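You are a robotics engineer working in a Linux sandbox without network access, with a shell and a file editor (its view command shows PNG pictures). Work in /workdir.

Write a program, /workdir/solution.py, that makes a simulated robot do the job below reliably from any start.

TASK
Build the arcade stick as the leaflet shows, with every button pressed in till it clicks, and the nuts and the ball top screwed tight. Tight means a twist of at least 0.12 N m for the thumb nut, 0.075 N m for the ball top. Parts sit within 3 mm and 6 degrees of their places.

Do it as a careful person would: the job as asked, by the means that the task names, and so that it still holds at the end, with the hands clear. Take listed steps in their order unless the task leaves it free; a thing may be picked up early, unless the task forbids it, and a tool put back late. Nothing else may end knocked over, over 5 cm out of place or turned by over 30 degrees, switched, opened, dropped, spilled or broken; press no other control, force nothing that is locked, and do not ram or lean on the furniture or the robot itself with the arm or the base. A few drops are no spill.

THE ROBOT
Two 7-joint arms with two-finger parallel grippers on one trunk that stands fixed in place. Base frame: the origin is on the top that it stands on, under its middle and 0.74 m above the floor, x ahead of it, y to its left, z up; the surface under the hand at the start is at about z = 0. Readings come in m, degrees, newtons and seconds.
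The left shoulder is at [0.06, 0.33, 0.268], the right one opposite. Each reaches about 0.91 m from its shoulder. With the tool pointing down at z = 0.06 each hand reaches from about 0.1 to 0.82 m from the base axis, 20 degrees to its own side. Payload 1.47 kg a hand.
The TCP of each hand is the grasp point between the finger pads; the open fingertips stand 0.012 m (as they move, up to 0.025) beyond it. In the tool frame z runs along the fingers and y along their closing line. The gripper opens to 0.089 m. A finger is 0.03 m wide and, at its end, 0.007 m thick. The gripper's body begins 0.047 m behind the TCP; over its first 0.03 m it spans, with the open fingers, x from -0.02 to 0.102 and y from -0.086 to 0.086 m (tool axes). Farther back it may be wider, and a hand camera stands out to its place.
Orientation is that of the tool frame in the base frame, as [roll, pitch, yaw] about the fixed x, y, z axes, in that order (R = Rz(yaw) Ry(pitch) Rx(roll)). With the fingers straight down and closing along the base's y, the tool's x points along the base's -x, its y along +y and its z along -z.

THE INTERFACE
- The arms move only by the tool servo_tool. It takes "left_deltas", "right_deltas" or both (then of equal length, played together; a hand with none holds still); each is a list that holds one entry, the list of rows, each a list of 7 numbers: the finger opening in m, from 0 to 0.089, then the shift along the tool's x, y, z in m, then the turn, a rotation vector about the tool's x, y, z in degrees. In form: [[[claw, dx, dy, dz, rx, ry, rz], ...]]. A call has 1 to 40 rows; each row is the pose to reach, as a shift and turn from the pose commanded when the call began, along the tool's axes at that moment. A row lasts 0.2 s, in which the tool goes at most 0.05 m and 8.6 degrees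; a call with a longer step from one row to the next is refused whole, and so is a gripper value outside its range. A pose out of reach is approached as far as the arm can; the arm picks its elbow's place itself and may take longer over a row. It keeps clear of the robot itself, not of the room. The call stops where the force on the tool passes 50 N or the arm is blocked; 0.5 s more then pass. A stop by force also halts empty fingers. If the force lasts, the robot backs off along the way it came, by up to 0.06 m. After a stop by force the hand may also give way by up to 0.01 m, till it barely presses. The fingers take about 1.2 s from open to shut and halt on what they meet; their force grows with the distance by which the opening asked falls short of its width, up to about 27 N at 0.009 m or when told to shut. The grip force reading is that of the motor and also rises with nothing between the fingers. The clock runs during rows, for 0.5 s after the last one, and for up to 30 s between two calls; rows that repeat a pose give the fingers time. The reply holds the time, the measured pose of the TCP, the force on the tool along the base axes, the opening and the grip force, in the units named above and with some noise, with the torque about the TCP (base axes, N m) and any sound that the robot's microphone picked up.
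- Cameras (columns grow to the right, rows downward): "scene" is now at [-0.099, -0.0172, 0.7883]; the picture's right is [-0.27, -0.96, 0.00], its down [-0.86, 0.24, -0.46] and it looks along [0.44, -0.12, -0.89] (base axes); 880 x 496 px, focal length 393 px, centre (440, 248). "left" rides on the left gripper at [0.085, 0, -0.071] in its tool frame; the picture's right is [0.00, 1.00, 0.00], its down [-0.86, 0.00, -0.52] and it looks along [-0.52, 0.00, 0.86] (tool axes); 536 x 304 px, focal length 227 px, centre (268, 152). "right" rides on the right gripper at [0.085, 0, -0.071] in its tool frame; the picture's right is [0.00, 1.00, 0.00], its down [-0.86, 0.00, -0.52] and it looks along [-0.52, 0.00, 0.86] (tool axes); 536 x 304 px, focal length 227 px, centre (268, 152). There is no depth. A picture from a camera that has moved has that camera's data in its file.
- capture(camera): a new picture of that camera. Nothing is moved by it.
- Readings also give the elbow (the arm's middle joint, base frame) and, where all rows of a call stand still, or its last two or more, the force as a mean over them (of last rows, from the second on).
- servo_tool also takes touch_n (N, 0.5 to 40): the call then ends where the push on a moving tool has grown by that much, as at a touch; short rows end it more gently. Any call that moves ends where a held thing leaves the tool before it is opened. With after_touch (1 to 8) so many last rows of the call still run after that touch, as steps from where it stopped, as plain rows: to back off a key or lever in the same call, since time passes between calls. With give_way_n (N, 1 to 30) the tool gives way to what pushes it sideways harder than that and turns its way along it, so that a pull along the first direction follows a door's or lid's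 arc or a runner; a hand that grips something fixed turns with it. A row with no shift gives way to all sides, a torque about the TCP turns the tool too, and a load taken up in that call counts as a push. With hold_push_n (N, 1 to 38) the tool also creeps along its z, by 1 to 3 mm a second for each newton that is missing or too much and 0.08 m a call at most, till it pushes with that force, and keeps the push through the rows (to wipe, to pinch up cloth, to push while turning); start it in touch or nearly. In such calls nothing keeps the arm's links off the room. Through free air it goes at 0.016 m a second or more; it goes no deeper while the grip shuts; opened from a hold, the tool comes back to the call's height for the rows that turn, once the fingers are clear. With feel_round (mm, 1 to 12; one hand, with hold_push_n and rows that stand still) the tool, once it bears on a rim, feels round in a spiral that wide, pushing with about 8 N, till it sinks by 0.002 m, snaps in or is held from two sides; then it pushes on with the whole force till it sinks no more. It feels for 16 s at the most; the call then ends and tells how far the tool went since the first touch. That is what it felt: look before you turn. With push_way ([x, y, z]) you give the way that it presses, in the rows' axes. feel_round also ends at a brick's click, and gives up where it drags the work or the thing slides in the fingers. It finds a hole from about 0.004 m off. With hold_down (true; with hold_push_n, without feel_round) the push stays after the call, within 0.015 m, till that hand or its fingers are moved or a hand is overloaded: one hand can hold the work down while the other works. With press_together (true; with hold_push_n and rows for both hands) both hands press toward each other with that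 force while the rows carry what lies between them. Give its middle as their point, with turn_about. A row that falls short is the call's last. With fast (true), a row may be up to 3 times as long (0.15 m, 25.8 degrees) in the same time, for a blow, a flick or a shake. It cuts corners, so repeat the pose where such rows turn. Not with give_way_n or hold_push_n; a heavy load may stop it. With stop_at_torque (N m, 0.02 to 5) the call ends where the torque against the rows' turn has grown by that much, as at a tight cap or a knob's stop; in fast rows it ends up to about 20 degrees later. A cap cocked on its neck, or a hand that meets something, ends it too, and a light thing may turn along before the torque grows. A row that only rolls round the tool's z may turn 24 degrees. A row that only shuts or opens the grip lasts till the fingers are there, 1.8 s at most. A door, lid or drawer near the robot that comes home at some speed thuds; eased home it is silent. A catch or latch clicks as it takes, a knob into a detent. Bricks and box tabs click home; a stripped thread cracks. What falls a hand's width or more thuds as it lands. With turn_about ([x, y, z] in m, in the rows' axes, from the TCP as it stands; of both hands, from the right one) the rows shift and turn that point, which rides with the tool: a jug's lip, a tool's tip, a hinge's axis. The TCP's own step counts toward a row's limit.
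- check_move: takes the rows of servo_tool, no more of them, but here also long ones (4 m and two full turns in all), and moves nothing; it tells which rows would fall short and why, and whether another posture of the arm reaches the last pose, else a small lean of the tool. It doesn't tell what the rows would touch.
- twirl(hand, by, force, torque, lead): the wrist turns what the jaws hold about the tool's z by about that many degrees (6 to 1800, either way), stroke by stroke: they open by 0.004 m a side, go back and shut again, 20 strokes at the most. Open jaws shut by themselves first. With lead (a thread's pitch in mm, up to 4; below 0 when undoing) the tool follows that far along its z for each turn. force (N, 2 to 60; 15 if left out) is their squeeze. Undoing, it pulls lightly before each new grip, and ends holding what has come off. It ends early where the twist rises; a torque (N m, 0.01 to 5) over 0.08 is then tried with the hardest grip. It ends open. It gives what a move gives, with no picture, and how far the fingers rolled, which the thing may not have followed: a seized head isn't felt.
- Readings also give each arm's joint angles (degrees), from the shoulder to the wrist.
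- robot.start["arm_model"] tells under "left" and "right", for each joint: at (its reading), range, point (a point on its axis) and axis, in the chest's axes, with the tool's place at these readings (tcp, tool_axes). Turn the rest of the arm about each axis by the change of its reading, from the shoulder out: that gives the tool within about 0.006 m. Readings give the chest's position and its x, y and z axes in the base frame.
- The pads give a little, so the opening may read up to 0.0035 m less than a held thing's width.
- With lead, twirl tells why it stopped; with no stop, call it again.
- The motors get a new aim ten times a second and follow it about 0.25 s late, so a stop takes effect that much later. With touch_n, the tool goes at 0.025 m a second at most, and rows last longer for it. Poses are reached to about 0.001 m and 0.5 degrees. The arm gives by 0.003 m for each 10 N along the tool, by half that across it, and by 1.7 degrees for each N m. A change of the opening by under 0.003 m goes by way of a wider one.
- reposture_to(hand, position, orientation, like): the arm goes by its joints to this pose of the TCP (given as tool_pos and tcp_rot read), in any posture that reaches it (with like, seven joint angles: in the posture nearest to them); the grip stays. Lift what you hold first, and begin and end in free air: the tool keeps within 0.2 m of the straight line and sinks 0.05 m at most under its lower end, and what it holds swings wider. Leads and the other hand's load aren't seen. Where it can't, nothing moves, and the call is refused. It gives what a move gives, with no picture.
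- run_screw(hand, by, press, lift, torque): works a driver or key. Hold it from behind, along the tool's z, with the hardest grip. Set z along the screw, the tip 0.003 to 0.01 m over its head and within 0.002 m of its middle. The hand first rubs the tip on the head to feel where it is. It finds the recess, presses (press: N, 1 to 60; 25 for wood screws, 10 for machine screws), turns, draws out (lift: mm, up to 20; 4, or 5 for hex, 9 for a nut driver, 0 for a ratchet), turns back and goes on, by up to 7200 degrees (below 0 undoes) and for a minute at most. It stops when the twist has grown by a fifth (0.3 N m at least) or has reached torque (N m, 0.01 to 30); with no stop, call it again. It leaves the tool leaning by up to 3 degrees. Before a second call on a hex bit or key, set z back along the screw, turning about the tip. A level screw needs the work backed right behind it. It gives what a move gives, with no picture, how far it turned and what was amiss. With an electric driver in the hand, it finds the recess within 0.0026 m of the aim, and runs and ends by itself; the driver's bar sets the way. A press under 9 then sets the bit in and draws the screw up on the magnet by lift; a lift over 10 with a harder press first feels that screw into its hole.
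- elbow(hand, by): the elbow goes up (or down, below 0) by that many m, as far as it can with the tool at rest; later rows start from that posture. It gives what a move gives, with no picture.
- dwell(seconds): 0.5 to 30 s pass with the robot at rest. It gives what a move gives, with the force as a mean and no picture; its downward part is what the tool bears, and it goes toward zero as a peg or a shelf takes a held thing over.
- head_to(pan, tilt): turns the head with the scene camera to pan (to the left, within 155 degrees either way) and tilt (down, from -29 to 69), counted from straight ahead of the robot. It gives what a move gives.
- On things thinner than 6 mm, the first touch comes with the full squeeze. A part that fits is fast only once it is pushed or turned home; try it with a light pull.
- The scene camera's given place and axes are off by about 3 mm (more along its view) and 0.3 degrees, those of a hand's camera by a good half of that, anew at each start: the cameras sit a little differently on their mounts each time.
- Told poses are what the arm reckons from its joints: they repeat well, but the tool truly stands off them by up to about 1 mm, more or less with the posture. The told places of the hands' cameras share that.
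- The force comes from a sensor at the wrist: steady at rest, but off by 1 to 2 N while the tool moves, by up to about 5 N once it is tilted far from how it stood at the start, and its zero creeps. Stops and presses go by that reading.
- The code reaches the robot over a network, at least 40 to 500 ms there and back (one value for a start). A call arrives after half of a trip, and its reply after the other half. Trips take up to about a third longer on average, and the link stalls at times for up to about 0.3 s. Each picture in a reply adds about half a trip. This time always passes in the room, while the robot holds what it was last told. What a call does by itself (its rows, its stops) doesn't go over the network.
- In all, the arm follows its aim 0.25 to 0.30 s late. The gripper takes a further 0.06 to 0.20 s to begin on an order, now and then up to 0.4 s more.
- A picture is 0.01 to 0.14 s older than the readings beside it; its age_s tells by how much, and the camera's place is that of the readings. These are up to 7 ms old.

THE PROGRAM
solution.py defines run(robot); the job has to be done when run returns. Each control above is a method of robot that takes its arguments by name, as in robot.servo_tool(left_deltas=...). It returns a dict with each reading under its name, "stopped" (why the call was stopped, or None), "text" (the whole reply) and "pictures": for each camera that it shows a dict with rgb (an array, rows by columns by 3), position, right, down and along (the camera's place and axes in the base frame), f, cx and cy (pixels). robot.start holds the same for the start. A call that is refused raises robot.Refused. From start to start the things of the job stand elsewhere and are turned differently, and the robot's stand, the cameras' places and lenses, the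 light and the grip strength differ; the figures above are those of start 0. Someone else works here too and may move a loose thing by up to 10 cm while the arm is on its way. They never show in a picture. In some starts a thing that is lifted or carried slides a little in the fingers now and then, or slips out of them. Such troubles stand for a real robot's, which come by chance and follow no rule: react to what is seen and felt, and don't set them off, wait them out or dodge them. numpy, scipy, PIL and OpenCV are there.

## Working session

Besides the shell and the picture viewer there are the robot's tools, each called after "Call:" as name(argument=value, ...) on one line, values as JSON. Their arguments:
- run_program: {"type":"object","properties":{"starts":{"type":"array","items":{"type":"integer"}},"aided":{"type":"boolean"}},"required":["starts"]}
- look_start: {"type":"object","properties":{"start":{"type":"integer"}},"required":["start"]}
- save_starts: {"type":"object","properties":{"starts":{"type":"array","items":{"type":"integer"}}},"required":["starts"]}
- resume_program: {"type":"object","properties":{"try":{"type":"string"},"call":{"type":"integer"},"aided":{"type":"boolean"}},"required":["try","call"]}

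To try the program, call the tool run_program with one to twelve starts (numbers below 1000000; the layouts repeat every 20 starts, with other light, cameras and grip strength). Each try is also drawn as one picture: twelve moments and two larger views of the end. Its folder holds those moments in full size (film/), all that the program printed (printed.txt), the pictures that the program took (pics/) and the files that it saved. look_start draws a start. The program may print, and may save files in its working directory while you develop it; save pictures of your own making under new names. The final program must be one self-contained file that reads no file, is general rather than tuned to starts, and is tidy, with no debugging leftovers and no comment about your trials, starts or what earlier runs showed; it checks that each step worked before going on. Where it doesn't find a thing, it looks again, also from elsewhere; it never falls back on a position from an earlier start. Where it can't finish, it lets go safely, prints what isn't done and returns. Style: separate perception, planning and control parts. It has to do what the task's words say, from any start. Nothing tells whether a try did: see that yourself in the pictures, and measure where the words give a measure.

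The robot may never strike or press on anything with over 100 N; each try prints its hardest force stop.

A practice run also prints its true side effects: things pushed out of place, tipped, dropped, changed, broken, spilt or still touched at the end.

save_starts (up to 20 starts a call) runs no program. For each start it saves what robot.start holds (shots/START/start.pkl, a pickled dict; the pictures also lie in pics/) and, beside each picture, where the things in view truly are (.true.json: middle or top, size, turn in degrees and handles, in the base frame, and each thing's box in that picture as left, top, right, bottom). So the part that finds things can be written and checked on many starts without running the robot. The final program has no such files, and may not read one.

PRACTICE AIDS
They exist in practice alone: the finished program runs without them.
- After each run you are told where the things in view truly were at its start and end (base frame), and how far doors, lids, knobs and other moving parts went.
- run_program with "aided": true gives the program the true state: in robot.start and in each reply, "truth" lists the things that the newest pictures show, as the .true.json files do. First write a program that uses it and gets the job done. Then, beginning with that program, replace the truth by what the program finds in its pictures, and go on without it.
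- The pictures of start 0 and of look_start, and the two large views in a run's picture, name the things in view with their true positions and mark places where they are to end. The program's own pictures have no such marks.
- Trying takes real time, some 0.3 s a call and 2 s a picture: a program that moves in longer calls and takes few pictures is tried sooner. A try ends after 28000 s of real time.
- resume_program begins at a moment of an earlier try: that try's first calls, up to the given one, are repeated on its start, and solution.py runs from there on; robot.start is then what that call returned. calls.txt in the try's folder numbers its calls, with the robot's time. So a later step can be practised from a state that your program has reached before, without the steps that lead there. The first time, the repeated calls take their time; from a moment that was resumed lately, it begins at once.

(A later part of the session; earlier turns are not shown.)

```bash
cd /workdir; cat src/grasps.py
```

```text
from planning import *
# ============================================================================
# Planning: grasps, seats and views
# ============================================================================

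@dataclass
class Handling:
    """How a kind is held and put in. Heights of the part's foot are over the table.

    width: what the grip reads on it; contact: height of the grip over its foot; depth: how far the fingertips reach below that;
    meets: foot height where it first can bear on something; enters: foot height to lower it to; seat: foot height when done.
    """
    width: float
    contact: float
    depth: float
    meets: float
    enters: float
    seat: float
    play: float = 0.014


HANDLING = {
    LEVER: Handling(0.052, 0.032, 0.007, 0.022, 0.008, 0.008),
    BOARD: Handling(0.040, 0.006, 0.004, 0.022, 0.013, 0.013),
    PANEL: Handling(0.0595, 0.003, 0.005, 0.063, 0.048, 0.048, play=0.0085),
    NUT: Handling(0.0195, 0.0105, 0.0065, 0.063, 0.056, 0.051),
    TEAL: Handling(0.0328, 0.022, 0.006, 0.051, 0.044, 0.030),
    ORANGE: Handling(0.0328, 0.022, 0.006, 0.051, 0.044, 0.030),
    WHITE: Handling(0.0268, 0.022, 0.006, 0.051, 0.044, 0.030),
    SLEEVE: Handling(0.0136, 0.030, 0.008, 0.091, 0.042, 0.042),
    WASHER: Handling(0.0375, 0.0012, 0.0032, 0.091, 0.0545, 0.051),
    BALL: Handling(0.0347, 0.0148, 0.0098, 0.091, 0.085, 0.082)}


LEANS = (-58, -53, -48, -35, -20, 20, 30, 36, 48)


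def seat_at(kind, spot):
    """Where a part belongs, in the case's frame; `spot` is in mm."""
    return Pose([*np.array(spot) * MM, HANDLING[kind].seat])


def entry_to(kind, seat):
    """Where the fingers leave a part, before it is pressed or screwed home."""
    return seat.raised(HANDLING[kind].enters - HANDLING[kind].seat)


def fingers_at(point, R, width, depth, inset, floor):
    """The tool pose with axes R whose fingertips reach `depth` beyond `point` and stay above `floor`.

    Leaning fingers hold the point `inset` below their middle line.
    """
    lower_edge = np.sign(np.round(-R[2, 0], 3))
    tool = Pose(point - R @ (lower_edge * inset, 0, fingertip(width) - depth), R)
    return tool.raised(max(floor - lowest_finger(tool, width), 0))


def lowest_finger(tool, width):
    return tool([(x, 0, fingertip(width)) for x in (-FINGER_HALF_WIDTH, FINGER_HALF_WIDTH)])[:, 2].min()


def pinch(kind, pose, heading, pitch, inset=0.0, floor=0.0, width=None):
    """The tool pose that grips an upright part from outside."""
    handling = HANDLING[kind]
    depth = min(handling.depth, 0.005) if pitch else handling.depth
    floor += min(0.0015, handling.contact - 0.003)
    return fingers_at(pose.raised(handling.contact).p, tool_down(heading, pitch), width or handling.width, depth, inset, floor)


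def panel_pinch(pose, flipped, pitch):
    """The tool pose that dips a corner of each finger into a hole of the panel, to pinch the web between them."""
    back, front = WHITE_HOLES[0], ORANGE_HOLES[0]
    across = unit(back - front)
    middle = (back - 12.3 * across + front + 15.3 * across) / 2 * MM
    R = tool_down(bearing(across) - 90 + 180 * flipped, pitch if flipped else -pitch)
    dip = min(HANDLING[PANEL].depth, pose((*middle, PANEL.height))[2] - 0.0003)
    across_tip, along_edge = 0.002 / np.sin(np.radians(pitch)), 0.002 / np.cos(np.radians(pitch))
    bearing_point = ((FINGER_HALF_WIDTH - across_tip) * (1 if flipped else -1), 0, fingertip(0.061) - along_edge)
    return pose @ Pose(np.r_[middle, PANEL.height - dip + 0.004] - R @ bearing_point, R)


def grasps(kind, pose, pitches=(0,), inset=0.0, floor=0.0, width=None):
    """Tool poses that take an upright part, with their costs."""
    if kind is PANEL:
        return [(panel_pinch(pose, flipped, pitch), (pitch - 30) / 4 + 6 * flipped) for flipped in (0, 1) for pitch in (30, 36, 42)]
    headings = pose.yaw + np.arange(0, 360, {LEVER: 90, BOARD: 180}.get(kind, 15))
    return [(pinch(kind, pose, heading, pitch, inset, floor, width), lean_cost(pitch)) for heading in headings for pitch in pitches]


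def lean_cost(pitch):
    return abs(pitch) / 15 + (pitch < 0)


def closing_lines(kind, pose):
    """The ways to close the fingers on a part that lies any way: level lines, with the width and the point to grip at."""
    handling, axis = HANDLING[kind], pose.R[:, 2]
    waist = pose((0, 0, min(handling.contact, 0.022)))
    if kind.symmetry:
        ways = [([pose.R[:, k]], 2 * kind.half[k], waist) for k in (0, 1)]
    elif kind is BALL or abs(axis[2]) > 0.95:
        ways = [(rot_z(np.arange(0, 180, 15))[:, 0], handling.width, waist)]
    else:
        ways = [([unit(np.cross(UP, axis))], handling.width, waist), ([axis], kind.height, pose((0, 0, kind.height / 2)))]
    return [(lines, width, point) for lines, width, point in ways if abs(lines[0][2]) < 0.35]


def righting_grasps(kind, pose, lines, width, point):
    """Tool poses that take a fallen part, the cheaper the more upright it can be set down from them."""
    floor, options = corners(kind, pose)[:, 2].min() + 0.0015, []
    for line, side, pitch, aside in itertools.product(lines, (90, -90), (0, *LEANS), (0, 0.01, -0.01) if kind.symmetry else (0,)):
        tool = fingers_at(point + aside * np.cross(UP, line), tool_down(bearing(line) + side, pitch), width, 0.005, 0.004, floor)
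        options.append((tool, lean_cost(pitch) + 300 * abs(aside) + footings(kind, tool, tool.inverse() @ pose)[0][1]))
    return options


@dataclass
class Manner:
    """A way to take a part: tool poses with costs, what the grip will read, and how much wider the fingers come down.

    Unless the manner is `direct`, the part has to be set down and taken anew.
    """
    options: list
    width: float
    play: float
    cost: float = 0.0
    direct: bool = False

    @property
    def least_cost(self):
        return self.cost + min(cost for _, cost in self.options)


def manners(part, reluctance):
    """The ways to take the part, the cheapest first; leaning to take an upright one costs `reluctance` more."""
    kind, pose, handling = part.kind, part.pose, HANDLING[part.kind]
    if kind is PANEL:
        return [Manner(grasps(kind, pose), handling.width, handling.play, direct=True)]
    if not part.standing:
        return [Manner(righting_grasps(kind, pose, lines, width, point), width, play, cost)
                for play, cost in ((handling.play, 0), (0.007, 4)) for lines, width, point in closing_lines(kind, pose)]
    floor = pose.p[2] * part.fallen
    ways = [Manner(grasps(kind, pose, floor=floor), handling.width, handling.play, direct=True),
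            Manner(grasps(kind, pose, LEANS, 0.007, floor), handling.width, handling.play, reluctance),
            Manner(grasps(kind, pose, LEANS, -0.007, floor), handling.width, 0.008, reluctance + 5)]
    if kind is BOARD:
        lengthwise = grasps(kind, pose @ upright((0, 0, 0), 90), (0, *LEANS), 0.007, floor, 2 * kind.half[0])
        ways.append(Manner(lengthwise, 2 * kind.half[0], 0.01, reluctance + 5))
    return ways


def footings(kind, taken, in_hand):
    """Tool poses that let the held part go on the table at the origin, with their costs; the best first.

    It is stood upright if the hand stays clear of the table for that; else it gets a quarter turn, or lies as it was `taken`.
    """
    lay = taken @ in_hand
    turns = [unit(np.cross(lay.R[:, 2], UP)) * lay.tilt] + [angle * taken.R[:, 1] for angle in (0, 90, -90) if lay.tilt > 25]
    options = []
    for turn in turns:
        pose = Pose(R=rot_vec(turn) @ lay.R)
        tool = pose.raised(-corners(kind, pose)[:, 2].min()) @ in_hand.inverse()
        palm = (tool(PALM_SPHERES[:, :3])[:, 2] - PALM_SPHERES[:, 3]).min()
        fall, lean = max(-lowest_finger(tool, HANDLING[kind].width), 0.018 - palm, 0), 180 - tool.tilt
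        if not turn.any() or lean < 59 and fall < 0.014 and not 1 < pose.tilt < 60:
            options.append((tool.raised(fall), pose.tilt / 5 + lean / 30 + 200 * fall))
    return sorted(options, key=lambda option: option[1]) or [(taken.shifted(-lay.p * (1, 1, 0)), 40.0)]


def placings(kind, target, in_hand):
    """Tool poses that bring the held part to `target`."""
    return [target @ Pose(R=rot_z(turn)) @ in_hand.inverse() for turn in np.arange(0, 360, kind.symmetry or 15)]


def with_view_of(scene, tools):
    """Costs for tool poses over the case: the camera sees the open case best from its rim, the panel from its middle."""
    off_middle = [norm((tool(CAMERA_IN_TOOL.p) - scene.case.p)[:2]) for tool in tools]
    return [(tool, 15 * off if scene.closed else 50 * max(0.095 - off, 0)) for tool, off in zip(tools, off_middle)]


def room_at(scene, points):
    """How far these places on the table are from the nearest thing."""
    solids = scene.solids() + [solid_of(CASE, scene.case)]
    return np.min([scene.room.distance(points * (1, 1, 0))] + [solid.plan_distance(points) for solid in solids], 0)


def free_spots(scene, kind, near):
    """Yields places on the table where there is room to stand a part, with their costs; the best first."""
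    points = table_grid(0.0)[::6, ::6].reshape(-1, 3)
    points = points[(points[:, 0] > 0.13) & (points[:, 0] < 0.47) & (points[:, 1] > scene.room.wall_y + 0.15)]
    points = points[(norm(points[:, :2] - ARM_FOOT.centre) > 0.26) & (room_at(scene, points) > kind.reach + 0.012)]
    cost = 150 * np.maximum(kind.reach + 0.04 - room_at(scene, points), 0) + 3 * norm((points - near)[:, :2])
    given = []
    for k in np.argsort(cost):
        if all(norm(points[k] - spot) > 0.05 for spot in given):
            given.append(points[k])
            yield points[k], cost[k]


def load_spheres(kind, in_hand):
    """Spheres (tool frame) round a held part."""
    if kind is PANEL:
        spheres = [(x, y, 0.0015, 0.018) for x in np.linspace(-0.1, 0.1, 7) for y in np.linspace(-0.065, 0.065, 5)]
    else:
        spheres = [(0, 0, kind.height / 2, max(kind.reach, kind.height / 2))]
    spheres = np.array(spheres)
    return np.c_[in_hand(spheres[:, :3]), spheres[:, 3]]


def views(target, distance, aside=(0,), best_pitch=-31):
    """Tool poses from which the camera sees `target`, by one of the angles `aside` off its middle, with their costs."""
    options = []
    for heading, pitch, angle in itertools.product(range(0, 360, 30), (-46, -31, -15, 0), aside):
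        R = tool_down(heading, pitch)
        camera = Pose(R=R) @ CAMERA_IN_TOOL
        cost = abs(pitch - best_pitch) / 10 + abs(angle) / 12 + abs(best_pitch) / 10 * abs(np.sin(np.radians(heading)))
        options.append((Pose(target - distance * camera.R @ rot_y(angle)[:, 2] - camera.p, R), cost))
    return options
```

```bash
cd /workdir; cat src/skills.py
```

```text
from control import *
# ============================================================================
# Control: the skills of the working hand
# ============================================================================

@dataclass
class Load:
    """The part in the hand, its pose in the tool frame, and the tool's pose when it was taken."""
    kind: Kind
    in_hand: Pose
    taken: Pose


@dataclass
class Thread:
    """A screwed part's pitch (m), its squeeze (m) while it is run down, and the twist (N m) to tighten it to."""
    lead: float
    squeeze: float
    twist: float


THREADS = {NUT: Thread(0.0008, 0.0045, 0.18), BALL: Thread(0.001, 0.004, 0.13)}


class Worker:
    """The right hand with its camera: goes places, looks, takes parts and puts them in.

    `lost_at` is the place round which a part has to be sought, after it fell or was not where it had been.
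    """

    CARRY_HEIGHT = 0.13
    PICK_RISE = 0.095
    STROKES = (280.0, 160.0)
    SHUT = 0.004
    DABS = [radius * MM * rot_z(angle)[:, 0] for radius, step in ((0, 360), (1.0, 60), (1.9, 40)) for angle in range(0, 360, step)]

    def __init__(self, link, scene, arm, idle_arm):
        self.link = link
        self.scene = scene
        self.arm = arm
        self.idle_arm = idle_arm
        self.planner = Planner(arm.kin, scene, np.vstack([HEAD_POLE, idle_arm.spheres()]))
        self.correction = np.zeros(7)
        self.load = None
        self.lost_at = None

    # ---- looking ----

    def picture(self):
        self.link.call('dwell', seconds=0.5)
        shot = self.link.call('capture', camera=self.arm.side)['pictures'][self.arm.side]
        links = self.arm.spheres()[:len(self.arm.kin.link_of)]
        fingers = [self.arm.pose(piece) for piece in finger_pieces(self.arm.width)]
        log('  picture', self.link.calls, self.link.reply['time'], self.arm.pose.p / MM, self.arm.q.round())  # DEV
        dump(self, shot)  # DEV
        return Picture(shot, self.correction, np.vstack([self.planner.rest_of_robot, links]), fingers)

    def picture_from(self, target, distance):
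        aside = (-38, 38) if self.load and self.load.kind is PANEL else (0,)
        self.visit(views(np.asarray(target, float), distance, aside), self.arm.width, 0.0)
        return self.picture()

    def look(self, options, opening):
        """A picture from one of these tool poses, with the fingers at `opening`; None if the arm can't get to any."""
        if self.arm.opening > opening:
            self.arm.grip(opening)
        plan = self.plan(options, opening, 0.0)
        if plan is None:
            return None
        self.travel(*plan)
        if self.arm.opening < opening:
            self.arm.grip(opening)
        return self.picture()

    def pictures_round(self, target, distance):
        """Up to three close pictures of a place, each from another side."""
        options, pictures = views(target, distance, (0, -32, 32), best_pitch=0), []
        options = [(tool, cost + 10 * self.scene.behind_case(target, tool(CAMERA_IN_TOOL.p))) for tool, cost in options]
        while options and len(pictures) < 3 and (picture := self.look(options, FULL_OPEN)):
            pictures.append(picture)
            options = [(tool, cost) for tool, cost in options if norm(tool(CAMERA_IN_TOOL.p) - picture.eye) > 0.6 * distance]
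        return pictures

    def calibrate(self, panel):
        """Finds how the camera truly sits on the hand, from pictures of the panel taken while the tool rolls."""
        spots = [panel((x, y, 0.13)) for x in (-0.03, 0.03) for y in (-0.03, 0.03)]
        self.visit([(Pose(p, tool_down(heading)), 0.0) for p in spots for heading in range(0, 360, 30)], FULL_OPEN, 0.0, spin=110)
        pictures = []
        for turn in (-110, 110, 110):
            self.arm.play(self.arm.roll(turn), FULL_OPEN)
            pictures.append(self.picture())
        self.arm.play(self.arm.roll(-110))
        fit = find_panel(pictures, least=0.15)
        if fit is not None:
            fit = refine(pictures, PANEL.shape, fit.pose, SLIDE_AND_TURN + CAMERA, (8, 5, 3, 2, 1.5, 1.5), count=400)
            log('calibration', pictures[0].correction, fit.pose.p / MM, fit.pose.yaw, fit.quality, fit.seen)  # DEV
        if fit is None or fit.quality < 0.55:
            raise Trouble('the panel was not seen well enough to set the camera by')
        self.correction = pictures[0].correction
        self.scene.add_panel(fit)

    # ---- going places ----

    def plan(self, options, width, rise, spin=0.0, without=None, slanted=False):
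        """The best site among `options` that there is a route to, and that route; or None."""
        load = self.load and load_spheres(self.load.kind, self.load.in_hand)
        sites = self.planner.sites(options, self.arm.q, width, self.scene.solids(without), rise, load, spin, slanted)
        plans = []
        for site in itertools.islice(sites, 8):
            if any(other.cost <= site.cost for other, _ in plans):
                break
            route = self.planner.route(self.arm.q, site.q, max(width, self.arm.width), self.scene.solids(), load)
            if route is not None:
                site.cost += (norm(np.diff([self.arm.q, *route], axis=0)).sum() - norm(site.q - self.arm.q)) / 50
                plans.append((site, route))
        return min(plans, key=lambda plan: plan[0].cost, default=None)

    def travel(self, site, route):
        for q in route:
            self.go_by_joints(q, site.hover if q is route[-1] else None)
        return site

    def go_by_joints(self, q, pose=None, halvings=3):
        """One leg of a route. A leg that is refused is cut in two; from one that is blocked, the arm backs out."""
        start = self.arm.q
        try:
            stopped = self.arm.reposture(q, pose)
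        except self.link.robot.Refused:
            log('   refused', self.arm.q.round(), q.round())  # DEV
            if not halvings:
                self.planner.shunned.append(q)
                raise
            self.go_by_joints((start + q) / 2, None, halvings - 1)
            return self.go_by_joints(q, pose, halvings - 1)
        if np.abs(self.arm.q - q).max() > 12 or stopped: log('   posture off', self.arm.q.round(1), q.round())  # DEV
        self.check(None)
        if stopped:
            self.planner.shunned.append(q)
            self.arm.reposture(self.arm.q + (start - self.arm.q) * min(1.0, 15 / np.abs(start - self.arm.q).max(initial=1)))
            self.check(stopped)
        if norm(np.subtract(*self.arm.kin.spheres([self.arm.q, q], PALM_SPHERES)[0])).max() > 0.08:
            self.planner.shunned.append(q)
            raise Trouble('the arm took another posture than planned')

    def visit(self, options, width, rise, spin=0.0):
        """Goes to hover over one of the tool poses in `options`."""
        plan = self.plan(options, width, rise, spin)
        if plan is None:
            raise Trouble('there is no free way to the place')
        return self.travel(*plan)

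    def check(self, stopped):
        """Makes sure that a move through free air ended well and that the load is still there."""
        if self.load and self.arm.width < self.arm.opening + 0.003:
            kind = self.load.kind
            self.lose(kind, (self.arm.pose @ self.load.in_hand).p)
            self.arm.grip(self.arm.opening + 0.018)
            raise Trouble(f'the {kind.name} slipped out of the fingers')
        if stopped:
            self.planner.shunned += [self.arm.q] * ('left the tool' not in stopped)
            raise Trouble(f'the arm was stopped: {stopped}')

    def lose(self, kind, place):
        """Notes that a part lies somewhere round `place`, in any stance."""
        self.load, self.lost_at = None, place * (1, 1, 0)
        self.scene.upset.add(kind)

    def rise_to(self, height, way_up=UP):
        """Lifts the tool till the TCP is at `height`, or as far as the arm can."""
        if height > self.arm.aim.p[2]:
            stopped = self.arm.shift((height - self.arm.aim.p[2]) * way_up, step=0.025)
            self.check(None if stopped == OUT_OF_REACH else stopped)

    def sink(self, goal, free, touch, way_up=UP, step=0.004):
        """Goes over `goal`, then down: briskly till `free` above it, and on by feel. Returns the height that is left."""
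        height = self.arm.aim.p[2] - goal.p[2]
        free = min(free, height)
        self.check(self.arm.move(goal.shifted(height * way_up), goal.shifted(free * way_up), step=0.02))
        aim = self.arm.aim_for(goal)
        stopped = self.arm.move(aim.shifted(max(free - 0.002, 0) * way_up), aim, step=step, touch_n=touch)
        left = self.arm.pose.p[2] - goal.p[2]
        self.check(stopped if stopped == OUT_OF_REACH and left > 0.0035 else None)
        return left

    # ---- taking and setting down ----

    def approach(self, part, reluctance):
        """Hovers over the part with the fingers ready; returns the site and the manner of taking it, or None."""
        plans = []
        for manner in manners(part, reluctance):
            if all(cost > manner.least_cost + 2 for cost, *_ in plans):
                plan = self.plan(manner.options, manner.width + manner.play, self.PICK_RISE, without=part, slanted=not manner.direct)
                plans += [(plan[0].cost + manner.cost, plan, manner)] if plan else []
        if not plans:
            log(' no grasp', part.kind.name, part.pose.p / MM)  # DEV
            return None
        _, plan, manner = min(plans, key=lambda entry: entry[0])
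        site = self.travel(*plan)
        self.arm.grip(manner.width + manner.play)
        log(' approach', part.kind.name, part.pose.p / MM, 'leaning' * (not manner.direct), round(180 - site.work.tilt), round(site.cost, 1), manner.width, manner.play)  # DEV
        return site, manner

    def take(self, part, site, manner):
        """Looks at the part from the site and lifts it; returns False if it isn't there as expected."""
        kind, expected, opening = part.kind, part.pose, self.arm.opening
        part = self.scene.confirm(self.picture(), part)
        if part is None:
            log('   not there')  # DEV
            self.lost_at = expected.p * (1, 1, 0) if self.scene.lacking(kind) else None
            return False
        turn = float(wrap(Pose(R=part.pose.R @ expected.R.T).yaw, kind.symmetry or 360)) if part.turn_shows else 0.0
        motion = upright(part.pose.p, turn) @ Pose(-expected.p)
        goal = motion @ site.work
        log('   seen', part.pose.p / MM, round(turn, 1), round(part.merit, 2), truth(self, kind, part.pose))  # DEV
        if abs(turn) > 12 or not self.planner.can_sink(self.arm.q, goal.p - site.hover.p, site.way_up, opening, self.scene.solids(part)):
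            log('   replan')  # DEV
            return False
        if self.sink(goal, part.solids()[0].top - lowest_finger(goal, manner.width) + 0.014, 5, site.way_up) > 0.003:
            log('   sink short', (self.arm.pose.p - goal.p) / MM)  # DEV
            self.planner.bumped.append(goal)
        else:
            self.arm.grip(manner.width - 0.012)
            log('   grip', self.arm.width, (self.arm.pose.p - goal.p) / MM)  # DEV
            if abs(self.arm.width - manner.width) < (0.003 if part.standing else 0.005):
                self.load = Load(kind, self.arm.pose.inverse() @ motion @ expected, self.arm.pose)
            else:
                self.arm.grip(opening)
        self.scene.take(part)
        if self.load is None:
            self.lose(kind, part.pose.p)
        self.rise_to(site.hover.p[2], site.way_up)
        return self.load is not None

    def release(self, play):
        self.load = None
        self.arm.grip(self.arm.width + play)

    def set_down(self):
        """Lays the panel back on its stand, and any other part on a free spot of the table, as upright as it can."""
        load, play = self.load, HANDLING[self.load.kind].play
        if load.kind is PANEL and PANEL in self.scene.homes:
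            site = self.visit([(self.scene.homes[PANEL] @ load.in_hand.inverse(), 0.0)], self.arm.width + play, self.PICK_RISE)
        else:
            site = self.hover_over_free_spot(play)
        self.sink(site.work.raised(-0.002), 0.014, 3)
        pose = self.arm.pose @ load.in_hand
        log('   set down', pose.p / MM, round(pose.tilt), round(180 - site.work.tilt), 'fall', round(corners(load.kind, pose)[:, 2].min() / MM, 1))  # DEV
        self.release(play)
        if load.kind in self.scene.upset:
            self.lose(load.kind, pose.p)
        else:
            self.scene.loose.append(Part(load.kind, upright(pose.p * (1, 1, 0), pose.yaw), 2.0, 0.002, fallen=load.kind in STAND_HEIGHT))
        self.rise_to(site.hover.p[2], site.way_up)

    def hover_over_free_spot(self, play):
        kind, in_hand = self.load.kind, self.load.in_hand
        for _ in range(3):
            plans = (self.plan(options, self.arm.width + play, self.PICK_RISE)
                     for tool, _ in footings(kind, self.load.taken, in_hand) for options in self.handy_places(tool))
            plan = next(filter(None, plans), None)
            if plan is None:
                break
            site = self.travel(*plan)
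            self.scene.update(self.past_load(self.picture()), kind)
            if room_at(self.scene, (site.work @ in_hand).p) > kind.reach + 0.01:
                return site
        raise Trouble('there is no free spot on the table')

    def handy_places(self, footing):
        """Yields batches of tool poses that leave the part on free spots, turned so that it is easy to take again."""
        kind, in_hand, options = self.load.kind, self.load.in_hand, []
        turns = np.arange(0, 360, 30)
        spots = itertools.islice(free_spots(self.scene, kind, self.arm.pose.p), 16)
        for count, (spot, cost) in enumerate(spots, 1):
            tools = [upright(spot, turn) @ footing for turn in turns]
            parts = [Part(kind, tool @ in_hand, 2.0, 0.001) for tool in tools]
            efforts = np.array([self.effort(part) for part in parts] if parts[0].turn_shows else [self.effort(parts[0])] * len(turns))
            efforts = (np.roll(efforts, 1) + 2 * efforts + np.roll(efforts, -1)) / 4
            options += [(tool, cost + effort) for tool, effort in zip(tools, efforts) if effort < 5]
            if options and count % 4 == 0:
                yield options
                options = []

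    def effort(self, part):
        """How much harder than at its best the part would be to take where it lies, up to a limit."""
        manner = min(manners(part, 20), key=lambda manner: manner.least_cost)
        best = [(tool, cost + manner.cost - manner.least_cost) for tool, cost in manner.options if cost + manner.cost < manner.least_cost + 4]
        sites = self.planner.sites(best, None, manner.width + manner.play, self.scene.solids(), self.PICK_RISE, slanted=not manner.direct)
        return min([12.0] + [site.cost for site in itertools.islice(sites, 1)])

    def past_load(self, picture):
        """The picture with the held part masked out."""
        return picture.without(self.load.kind.shape.placed(self.arm.pose @ self.load.in_hand).pieces) if self.load else picture

    # ---- putting in ----

    def sight_load(self, picture):
        """Measures how the part lies in the fingers; one that hangs askew is set down."""
        kind, tool = self.load.kind, self.arm.pose
        fit = sight_held(picture, kind, tool @ self.load.in_hand)
        log('   held', ((tool.inverse() @ fit.pose).p - self.load.in_hand.p) / MM, fit.pose.p / MM, round(fit.pose.yaw, 1), 'lean', round(fit.pose.tilt, 1), round(fit.quality, 2), round(fit.seen, 2), truth(self, kind, fit.pose))  # DEV
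        if fit.quality > 0.3:
            self.load.in_hand = tool.inverse() @ fit.pose
        if fit.quality <= 0.3 or fit.pose.tilt > 5:
            self.put_aside(f'the {kind.name} hangs askew in the fingers')

    def put_aside(self, reason):
        """Sets the held part down, to be looked at and taken anew."""
        self.scene.upset.add(self.load.kind)
        self.set_down()
        raise Trouble(reason)

    def sight_case(self, picture):
        """Brings the case's pose up to date; returns False if it had to be sought anew from above."""
        if self.scene.track_case(self.past_load(picture)):
            return True
        for x, y in ((0, 0), (0.05, 0.07), (0.05, -0.07)):
            if self.scene.refind_case(self.past_load(self.picture_from(self.scene.case.p + (x, y, 0), 0.36))):
                return False
        raise Trouble('the case is not to be seen')

    def hover_over(self, kind, seat):
        """Goes over a seat, with its part or without. Returns the site and the stroke that the tool is free to roll there."""
        handling, entry = HANDLING[kind], self.scene.case @ entry_to(kind, seat)
        tools = placings(kind, entry, self.load.in_hand) if self.load else [tool for tool, _ in grasps(kind, entry)]
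        options, width = with_view_of(self.scene, tools), handling.width + (0.009 if kind in THREADS else 0.002)
        plans = [(self.plan(options, width, self.CARRY_HEIGHT - handling.enters, stroke / 2), stroke)
                 for stroke in (self.STROKES if kind in THREADS else (0.0,))]
        plans = [(plan[0].cost - stroke / 40, plan, stroke) for plan, stroke in plans if plan]
        if not plans:
            raise Trouble(f'there is no free way to the seat of the {kind.name}')
        _, plan, stroke = min(plans, key=lambda entry: entry[0])
        log(' hover', kind.name, round(plan[0].cost, 1), stroke)  # DEV
        return self.travel(*plan), stroke

    def insert(self, seat):
        """Lowers the held part into its seat, as far as it goes in the fingers. Returns the site and the stroke."""
        kind, site = self.load.kind, None
        entry = entry_to(kind, seat)
        for _ in range(3):
            if site is None:
                if kind is PANEL and not self.peek_past_panel(entry):
                    continue
                site, stroke = self.hover_over(kind, seat)
            picture = self.picture()
            self.sight_load(picture)
            if kind is not PANEL and not self.sight_case(picture):
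                site = None
                continue
            if kind is WASHER:
                self.scene.track_shaft(self.past_load(picture))
            held, target = self.arm.pose @ self.load.in_hand, self.scene.case @ entry.shifted(self.scene.shaft_shift)
            turn = float(wrap(target.yaw - held.yaw, kind.symmetry)) if kind.symmetry else 0.0
            goal = upright(target.p, turn) @ Pose(-held.p) @ Pose(self.arm.pose.p, self.arm.aim.R)
            if self.lower_in(goal):
                return site, stroke
            self.rise_to(site.hover.p[2])
        return self.put_aside(f'the {kind.name} does not go in')

    def peek_past_panel(self, entry):
        """The held panel hides the case from above, so the case is sighted from beside it, unless the panel fills the view."""
        if self.load.in_hand.inverse()(CAMERA_IN_TOOL.p)[2] < 0.07:
            return True
        shifts = [(0, 0.11, 0), (0, -0.11, 0), (0.12, 0, 0)]
        options = [(self.scene.case @ entry.shifted(shift) @ self.load.in_hand.inverse(), 0.0) for shift in shifts]
        self.visit([(tool.raised(self.CARRY_HEIGHT - entry.p[2]), cost) for tool, cost in options], self.arm.width, 0.0)
        return self.sight_case(self.picture())

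    def lower_in(self, goal):
        """Sinks the part to `goal`; where it catches on a rim, pushes a little harder and then feels round for the way in."""
        def left():
            self.check(None)
            return self.arm.pose.p[2] - goal.p[2]

        handling, beyond, near_enough, on_a_rim = HANDLING[self.load.kind], 0.001, 0.0028, 0.0045
        free = handling.meets - handling.enters + beyond + 0.007
        if self.load.kind is not WASHER:
            self.sink(goal.raised(-beyond), free, 3)
        elif not self.dab_in(goal, free):
            return False
        for feel in (False, True):
            if left() > near_enough or not feel: log('   left', round(left() / MM, 1), (self.arm.pose.p - goal.p)[:2] / MM, truth(self, self.load.kind, self.arm.pose @ self.load.in_hand))  # DEV
            if feel and left() > on_a_rim:
                self.arm.play([self.arm.aim] * 2, hold_push_n=8, feel_round=3, push_way=(-UP @ self.arm.aim.R).tolist())
            if left() > near_enough:
                self.arm.shift(-(left() + beyond) * UP, step=0.002, touch_n=7)
        return left() < near_enough

    def dab_in(self, goal, free):
        """Tries spots round `goal` with light touches till the washer, too thin to be rubbed round, goes over the sleeve."""
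        rim = HANDLING[SLEEVE].seat + SLEEVE.height - HANDLING[WASHER].enters
        self.sink(goal.raised(rim + 0.004), free - rim - 0.004, 2.5)
        for shift in self.DABS:
            left = self.sink(goal.shifted(shift), free, 2.5, step=0.002)
            log('   dab', shift / MM, round(left / MM, 1), (self.arm.pose.p - goal.p)[:2] / MM, truth(self, WASHER, self.arm.pose @ self.load.in_hand))  # DEV
            if left < rim - 0.008:
                return True
            self.rise_to(goal.p[2] + max(left, rim) + 0.004)
        return False

    def press(self, button, clicks):
        """Presses the button that rests in its hole with the shut fingers; `clicks` were heard before it was put there."""
        over = Pose(button.raised(TEAL.height + fingertip(self.SHUT)).p, self.arm.aim.R)
        self.check(self.arm.move(over.raised(0.022), step=0.02))
        self.arm.grip(self.SHUT)
        for force in (7, 14, 25):
            left = self.sink(over.raised(-0.012), 0.019, force) - 0.012
            log('   press', force, self.link.clicks - clicks, round(left / MM, 1))  # DEV
            self.check(self.arm.move(over.raised(0.007), step=0.01))
            if self.link.clicks > clicks:
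                break
        if abs(left) > 0.0025:
            raise Trouble('the button did not go home')

    def screw(self, kind, pose, stroke):
        """Runs the part that stands on its thread at `pose` down stroke by stroke, and tightens it."""
        handling, thread = HANDLING[kind], THREADS[kind]
        loose, middle = handling.width + 0.009, Pose(pinch(kind, pose, 0, 0).p, self.arm.aim.R)
        way = pose.p[2] - handling.seat
        self.load = None
        self.arm.grip(loose)
        if self.sink(middle, 0.02, 5) > 0.003:
            raise Trouble(f'the fingers do not get round the {kind.name}')

        def roll_back_to(angle):
            now = (middle.inverse() @ self.arm.aim).yaw
            self.check(self.arm.play(self.arm.roll(angle - now, start=middle @ Pose(R=rot_z(now))), loose))

        for _ in range(int(1.7 * (handling.enters - handling.seat) / thread.lead * 360 / stroke) + 3):
            roll_back_to(-stroke / 2)
            stopped = self.arm.play(self.arm.roll(stroke, thread.lead * (way > 0)), handling.width - thread.squeeze, stop_at_torque=0.07)
            if abs(self.arm.width - handling.width) > 0.003:
                raise Trouble(f'the {kind.name} is not between the fingers')
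            advance = thread.lead * (way > 0) * ((middle.inverse() @ self.arm.aim).yaw + stroke / 2) / 360
            middle, way = middle.raised(-advance), way - advance
            if stopped:
                log('   strokes', _ + 1, round(way / MM, 1), truth(self, kind, self.arm.pose))  # DEV
                roll_back_to(-stroke / 4)
                reply = self.arm.call('twirl', by=60, force=15, torque=thread.twist, lead=thread.lead / MM)
                self.arm.grip(loose)
                if 'rose to the torque' in reply['text']:
                    return
        raise Trouble(f'the {kind.name} does not get tight')
```

```bash
cd /workdir; cat src/job.py src/control.py
```

```text
from skills import *
# ============================================================================
# Control: the job
# ============================================================================

STEPS = ([(LEVER, LEVER_AT), (BOARD, BOARD_AT), (PANEL, (0, 0))] + [(NUT, stud) for stud in STUDS]
         + [(kind, hole) for kind, holes in ((TEAL, TEAL_HOLES), (ORANGE, ORANGE_HOLES), (WHITE, WHITE_HOLES)) for hole in holes]
         + [(SLEEVE, LEVER_AT), (WASHER, LEVER_AT), (BALL, LEVER_AT)])


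class Job:
    """Surveys the table and mounts the parts in the leaflet's order."""

    IDLE_POSTURE = np.array([-25.0, -30, 0, 125, 0, 85, 0])
    ATTEMPTS = 6
    PATIENCE = 600.0

    def __init__(self, robot):
        self.link = Link(robot)
        self.arm, self.idle_arm = Arm(self.link, 'right'), Arm(self.link, 'left')
        spheres = self.arm.spheres()
        nearest_wall = min((spheres[:, 1] - spheres[:, 3]).min() - 0.005, self.arm.kin.shoulder[1] - 0.15)
        self.scene = Scene(Room(nearest_wall, [(-1.0, 1.0, 0.48)]))
        self.worker = None
        self.tried = None
        self.deadline = 0.0

    def run(self):
        try:
            self.park_idle_arm()
            self.persist(self.survey)
            for kind, spot in STEPS:
                log('STEP', kind.name, spot, self.link.calls, self.link.reply['time'])  # DEV
                self.persist(self.mount, kind, seat_at(kind, spot))
            print('The arcade stick is built.')
        except (Trouble, self.link.robot.Refused) as trouble:
            left = ', '.join(kind.name for kind, _ in STEPS[len(self.scene.mounted):])
            print(f'Stopped because {trouble}. Not done: {left}.')
        self.withdraw()

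    def persist(self, step, *arguments):
        """Runs a step; where it goes wrong, lifts the hand clear and runs it again."""
        self.deadline = self.link.reply['time'] + self.PATIENCE
        for attempt in range(self.ATTEMPTS):
            try:
                if attempt:
                    self.worker.rise_to(0.17)
                return step(*arguments)
            except (Trouble, self.link.robot.Refused) as trouble:
                log('TROUBLE', trouble, self.link.calls)  # DEV
                if attempt == self.ATTEMPTS - 1 or self.link.reply['time'] > self.deadline:
                    raise

    def mind_the_time(self):
        if self.link.reply['time'] > self.deadline:
            raise Trouble('a step makes no headway')

    # ---- finding things ----

    def park_idle_arm(self):
        planner = Planner(self.idle_arm.kin, self.scene, np.vstack([HEAD_POLE, self.arm.spheres()]))
        for q in planner.route(self.idle_arm.q, self.IDLE_POSTURE, FULL_OPEN, self.scene.solids()) or [self.IDLE_POSTURE]:
            self.idle_arm.reposture(q)
        self.worker = Worker(self.link, self.scene, self.arm, self.idle_arm)

    def survey(self):
        """Finds the wall, the leaflets and the case, sets the camera by the panel, and maps the parts."""
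        pictures = self.find_room()
        closer = list(self.sweep())
        pictures += closer
        self.scene.room.leaflets = find_leaflets(pictures, 0.45) or self.scene.room.leaflets
        self.scene.case, self.scene.loose = None, []
        panel = find_panel(pictures, least=0.2)
        if panel is None:
            raise Trouble('the panel was not found')
        self.worker.calibrate(panel.pose)
        for picture in pictures:
            picture.correct(self.worker.correction)
        case = find_case(pictures)
        if case is None:
            raise Trouble('the case was not found')
        self.scene.case = case.pose
        self.scene.room.wall_y = find_wall(closer, self.scene.room.wall_y + 0.025) or self.scene.room.wall_y
        for picture in pictures:
            self.scene.update(picture, PANEL)
        further = self.sweep(0.05)
        while any(map(self.scene.lacking, LOOSE_KINDS)) and (picture := next(further, None)):
            self.scene.update(picture)
        log('room', self.scene.room.wall_y, np.array(self.scene.room.leaflets).tolist(), 'case', self.scene.case.p / MM, self.scene.case.yaw)  # DEV
        for kind in LOOSE_KINDS: log('  ', kind.name, kind.count, [(*(p.pose.p[:2] / MM).round().astype(int).tolist(), round(p.merit, 2)) for p in self.scene.loose if p.kind is kind])  # DEV

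    def find_room(self):
        pictures, beyond = [], self.arm.kin.shoulder[1] - 0.09
        self.arm.grip(Worker.SHUT)
        for y, distance in ((-0.3, 0.45), (-0.5, 0.5)):
            pictures.append(self.worker.picture_from((0.33, y, 0), distance))
            wall = find_wall(pictures, beyond)
            if wall is not None:
                break
        self.scene.room = Room(-0.85 if wall is None else wall + 0.005, find_leaflets(pictures, 0.45) or self.scene.room.leaflets)
        return pictures

    def look_at(self, places, opening):
        """Yields pictures from above those of these places that the arm can reach."""
        for x, y in places:
            self.mind_the_time()
            if picture := self.worker.look(views(np.array([x, y, 0]), 0.29), opening):
                yield picture

    def sweep(self, shift=0.0):
        """Yields pictures that cover the table from the wall to the far side of the kit."""
        rows = self.scene.room.wall_y + np.array([0.61, 0.375, 0.14]) + shift
        return self.look_at([(0.4 - shift, y) for y in rows] + [(0.14 + shift, y) for y in rows[::-1]], Worker.SHUT)

    def examine(self, picture, kind, near=None):
        """Looks closely at what may be a stray part of this kind in the picture; returns whether one was found."""
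        fresh = (place for place in self.scene.strays(picture, kind, near) if not self.scene.is_decoy(kind, place))
        for place in itertools.islice(fresh, 2):
            if self.scene.identify(self.worker.pictures_round(place, 0.19 + kind.reach), kind, place):
                log('   ', truth(self.worker, kind, self.scene.loose[-1].pose))  # DEV
                return True
        return False

    def seek_lost(self, kind):
        """Looks for the part round the place where it was lost."""
        near, self.worker.lost_at = self.worker.lost_at, None
        log('SEEK', kind.name, near[:2] / MM, self.link.calls)  # DEV
        for picture in self.look_at(near[:2] + [(0, 0), (0.08, -0.08), (-0.08, 0.08)], FULL_OPEN):
            if self.examine(picture, kind, near):
                return

    # ---- mounting ----

    def go_for(self, kind, reluctance):
        """Hovers over a part of this kind; where none is known or in reach, looks the table over from several places."""
        if self.worker.lost_at is not None:
            self.seek_lost(kind)
        sweeps = itertools.chain(self.sweep(0.05), self.sweep())
        out_of_reach = []
        while True:
            for part in self.scene.candidates(kind):
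                reached = None if part in out_of_reach else self.worker.approach(part, reluctance)
                if reached is not None:
                    return (part, *reached)
                out_of_reach.append(part)
            picture = next(sweeps, None)
            if picture is None:
                raise Trouble(f'no {kind.name} is to be seen within reach')
            self.scene.update(picture)
            if self.scene.lacking(kind):
                self.examine(picture, kind)

    def fetch(self, kind):
        """Ends with a part of this kind held the way it is put in."""
        reluctance = 3
        for _ in range(8):
            part, site, manner = self.go_for(kind, reluctance)
            if part.kind is not kind:
                self.scene.update(self.worker.picture())
            elif self.worker.take(part, site, manner):
                if manner.direct:
                    return
                self.worker.set_down()
                reluctance = 20
        raise Trouble(f'the {kind.name} could not be taken')

    def mount(self, kind, seat):
        """Puts a part into its seat, unless an earlier attempt left it there, makes it fast and checks it."""
        worker, clicks, pose = self.worker, self.link.clicks, None
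        if self.tried is seat and worker.load is None:
            site, stroke, pose = self.revisit(kind, seat)
        if pose is None:
            if worker.load is None:
                self.fetch(kind)
            self.tried = seat
            site, stroke = worker.insert(seat)
            pose = self.arm.pose @ worker.load.in_hand
            if kind not in THREADS:
                worker.release(0.005 if kind is BOARD else 0.007)
        if kind in THREADS:
            worker.screw(kind, pose, stroke)
        elif kind in BUTTONS:
            worker.press(pose.raised(seat.p[2] - pose.p[2]), clicks)
        worker.rise_to(site.work.p[2] + 0.04)
        picture = worker.picture()
        if kind is not PANEL:
            self.scene.track_case(picture.without(self.scene.showing(kind, seat)))
        felt_home = kind in THREADS or kind in BUTTONS
        if self.scene.locate(picture, kind, seat) is None:  # DEV
            log('   DOUBT', truth(worker, kind, self.scene.case @ seat))  # DEV
        if not felt_home and self.scene.locate(picture, kind, seat) is None:
            raise Trouble(f'the {kind.name} is not in its seat')
        self.scene.mounted.append((kind, seat))
        worker.lost_at = None
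        worker.rise_to(site.hover.p[2])

    def revisit(self, kind, seat):
        """Looks whether the last attempt left the part in its seat. Returns the site, the stroke, and its pose or None."""
        worker = self.worker
        for _ in range(2):
            site, stroke = worker.hover_over(kind, seat)
            picture = worker.picture()
            if kind is PANEL or worker.sight_case(picture.without(self.scene.showing(kind, seat))):
                break
        pose = self.scene.locate(picture, kind, seat) or self.scene.locate(picture, kind, entry_to(kind, seat))
        if pose is None:
            self.tried = None
            if worker.lost_at is None and self.scene.lacking(kind):
                worker.lose(kind, (self.scene.case @ seat).p)
        return site, stroke, pose

    def withdraw(self):
        """Leaves the hand empty and high above the work."""
        try:
            if self.worker.load is not None:
                self.worker.set_down()
            self.worker.rise_to(0.2)
        except (Trouble, self.link.robot.Refused) as trouble:
            print(f'The hand could not withdraw: {trouble}.')


def run(robot):
    Job(robot).run()
from grasps import *
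# ============================================================================
# Control: the arms
# ============================================================================

OUT_OF_REACH = 'the place is out of reach'


class Trouble(Exception):
    """A step did not work out."""


class Arm:
    """One arm's moves. It keeps track of the commanded pose, which the rows are relative to."""

    def __init__(self, link, side):
        self.link = link
        self.side = side
        self.kin = Kinematics(link.robot.start['arm_model'][side], np.array(link.reply['chest position']))
        self.aim = self.pose
        self.opening = FULL_OPEN

    def reading(self, name):
        return np.array(self.link.reply[f'{self.side}_{name}'])

    @property
    def pose(self):
        return Pose(self.reading('tool_pos'), Rotation.from_euler('xyz', self.reading('tcp_rot'), degrees=True).as_matrix())

    @property
    def q(self):
        return self.reading('joint angles')

    @property
    def width(self):
        return float(self.reading('width'))

    @property
    def force(self):
        return self.reading('force')

    def spheres(self):
        centres, radii = self.kin.spheres(self.q, np.vstack([PALM_SPHERES, finger_spheres(self.width)]))
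        return np.c_[centres, radii]

    def aim_for(self, pose):
        """The pose to command so that the tool comes to stand at `pose`, given how far it stands off its aim now."""
        return pose.shifted(self.aim.p - self.pose.p)

    def call(self, name, **arguments):
        """Runs a control that leaves the tool wherever it ends."""
        reply = self.link.call(name, hand=self.side, **arguments)
        self.aim = self.pose
        return reply

    def play(self, poses, opening=None, **options):
        """Sends the tool through `poses`, one row each; returns why it stopped early, or None."""
        opening = self.opening if opening is None else float(np.clip(opening, 0, FULL_OPEN))
        back = self.aim.inverse()
        rows = [[opening, *map(float, back(p.p)), *map(float, turn_of(back.R @ p.R))] for p in poses]
        reply = self.link.call('servo_tool', **{f'{self.side}_deltas': [rows]}, **options)
        self.opening = opening
        short = 'out of reach' in reply['text'] and norm(self.pose.p - poses[-1].p) > 0.002
        stopped = reply['stopped'] or (OUT_OF_REACH if short else None)
        self.aim = self.pose if stopped or 'hold_push_n' in options else poses[-1]
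        return stopped

    def line(self, start, goal, step):
        turn = turn_of(goal.R @ start.R.T)
        count = int(max(1, np.ceil(norm(goal.p - start.p) / step), np.ceil(norm(turn) / 8)))
        return [Pose(start.p + (goal.p - start.p) * t, rot_vec(turn * t) @ start.R) for t in np.arange(1, count + 1) / count]

    def move(self, *goals, opening=None, step=0.04, rest=0, **options):
        """Straight moves through `goals`, followed by `rest` rows at rest."""
        poses = [self.aim]
        for goal in goals:
            poses += self.line(poses[-1], goal, step)
        return self.play(poses[1:] + poses[-1:] * rest, opening, **options)

    def shift(self, by, **options):
        return self.move(self.aim.shifted(np.asarray(by, float)), **options)

    def roll(self, degrees, lead=0.0, start=None):
        """Poses that turn the tool about its z and advance it by `lead` per turn; the first rows give the fingers time."""
        angles = np.r_[np.sign(degrees) * np.array([0.5, 1]), np.linspace(0, degrees, int(abs(degrees) / 23.5) + 2)[1:]]
        return [(start or self.aim) @ Pose((0, 0, lead * angle / 360), rot_z(angle)) for angle in angles]

    def grip(self, opening):
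        return self.play([self.aim], opening)

    def reposture(self, q, pose=None):
        pose = self.kin.tool(q) if pose is None else pose
        reply = self.call('reposture_to', position=pose.p.tolist(), like=q.tolist(),
                          orientation=Rotation.from_matrix(pose.R).as_euler('xyz', degrees=True).tolist())
        if not reply['stopped']:
            self.aim = pose
        return reply['stopped']


class Link:
    """The line to the robot; it remembers the newest readings."""

    def __init__(self, robot):
        self.robot = robot
        self.reply = robot.start
        self.clicks = 0

    def call(self, name, **arguments):
        self.reply = {**self.reply, **getattr(self.robot, name)(**arguments)}
        heard = [line for line in self.reply['text'].splitlines() if line.startswith('heard')]
        self.clicks += any('snap' in line or 'click' in line for line in heard)
        self.calls = getattr(self, 'calls', 0) + 1  # DEV
        if self.reply['time'] > TIME_CAP: raise SystemError('time cap')  # DEV
        extra = [l for l in self.reply['text'].split('\n') if not l.startswith(('left_', 'right_', 'chest', 'head', 'time', 'left j', 'right j', 'taken'))]  # DEV
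        extra = [l.split('; the commanded')[0].replace('(right hand): the force on the tool changed by as much as was asked', 'touch') for l in extra]  # DEV
        if name != 'capture' and any(extra): log('     #', self.calls, name, self.reply['time'], extra, np.array(self.reply['right_force']))  # DEV
        return self.reply
TIME_CAP = 2200  # DEV
def truth(worker, kind, pose):  # DEV
    things = [t for t in worker.link.reply.get('truth') or [] if t['name'].endswith(kind.name)]  # DEV
    if not things: return ''  # DEV
    t = min(things, key=lambda t: norm(np.array(t['centre'][:2]) - pose.p[:2]))  # DEV
    return f"TRUE {(np.array(t['centre']) * 1000).round().astype(int).tolist()} yaw {t.get('yaw')} tilt {t.get('tilt')} z {t.get('foot_top_z')}"  # DEV
def dump(worker, shot):  # DEV
    import pickle  # DEV
    state = dict(reply={k: v for k, v in worker.link.reply.items() if k not in ('pictures', 'text')}, correction=worker.correction, rest=worker.planner.rest_of_robot, spheres=worker.arm.spheres()[:len(worker.arm.kin.link_of)],  # DEV
                 case=worker.scene.case and (worker.scene.case.p, worker.scene.case.R), room=(worker.scene.room.wall_y, worker.scene.room.leaflets), load=worker.load and (worker.load.kind.name, worker.load.in_hand.p, worker.load.in_hand.R),  # DEV
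                 mounted=[(k.name, s.p) for k, s in worker.scene.mounted], loose=[(p.kind.name, p.pose.p, p.pose.R, p.merit, p.grain, p.fallen) for p in worker.scene.loose], homes=[(k.name, p.p, p.R) for k, p in worker.scene.homes.items()], upset=[k.name for k in worker.scene.upset], truth=worker.link.reply.get('truth'))  # DEV
    with open('states.pkl', 'ab') as out: pickle.dump((worker.link.calls, state), out)  # DEV
```

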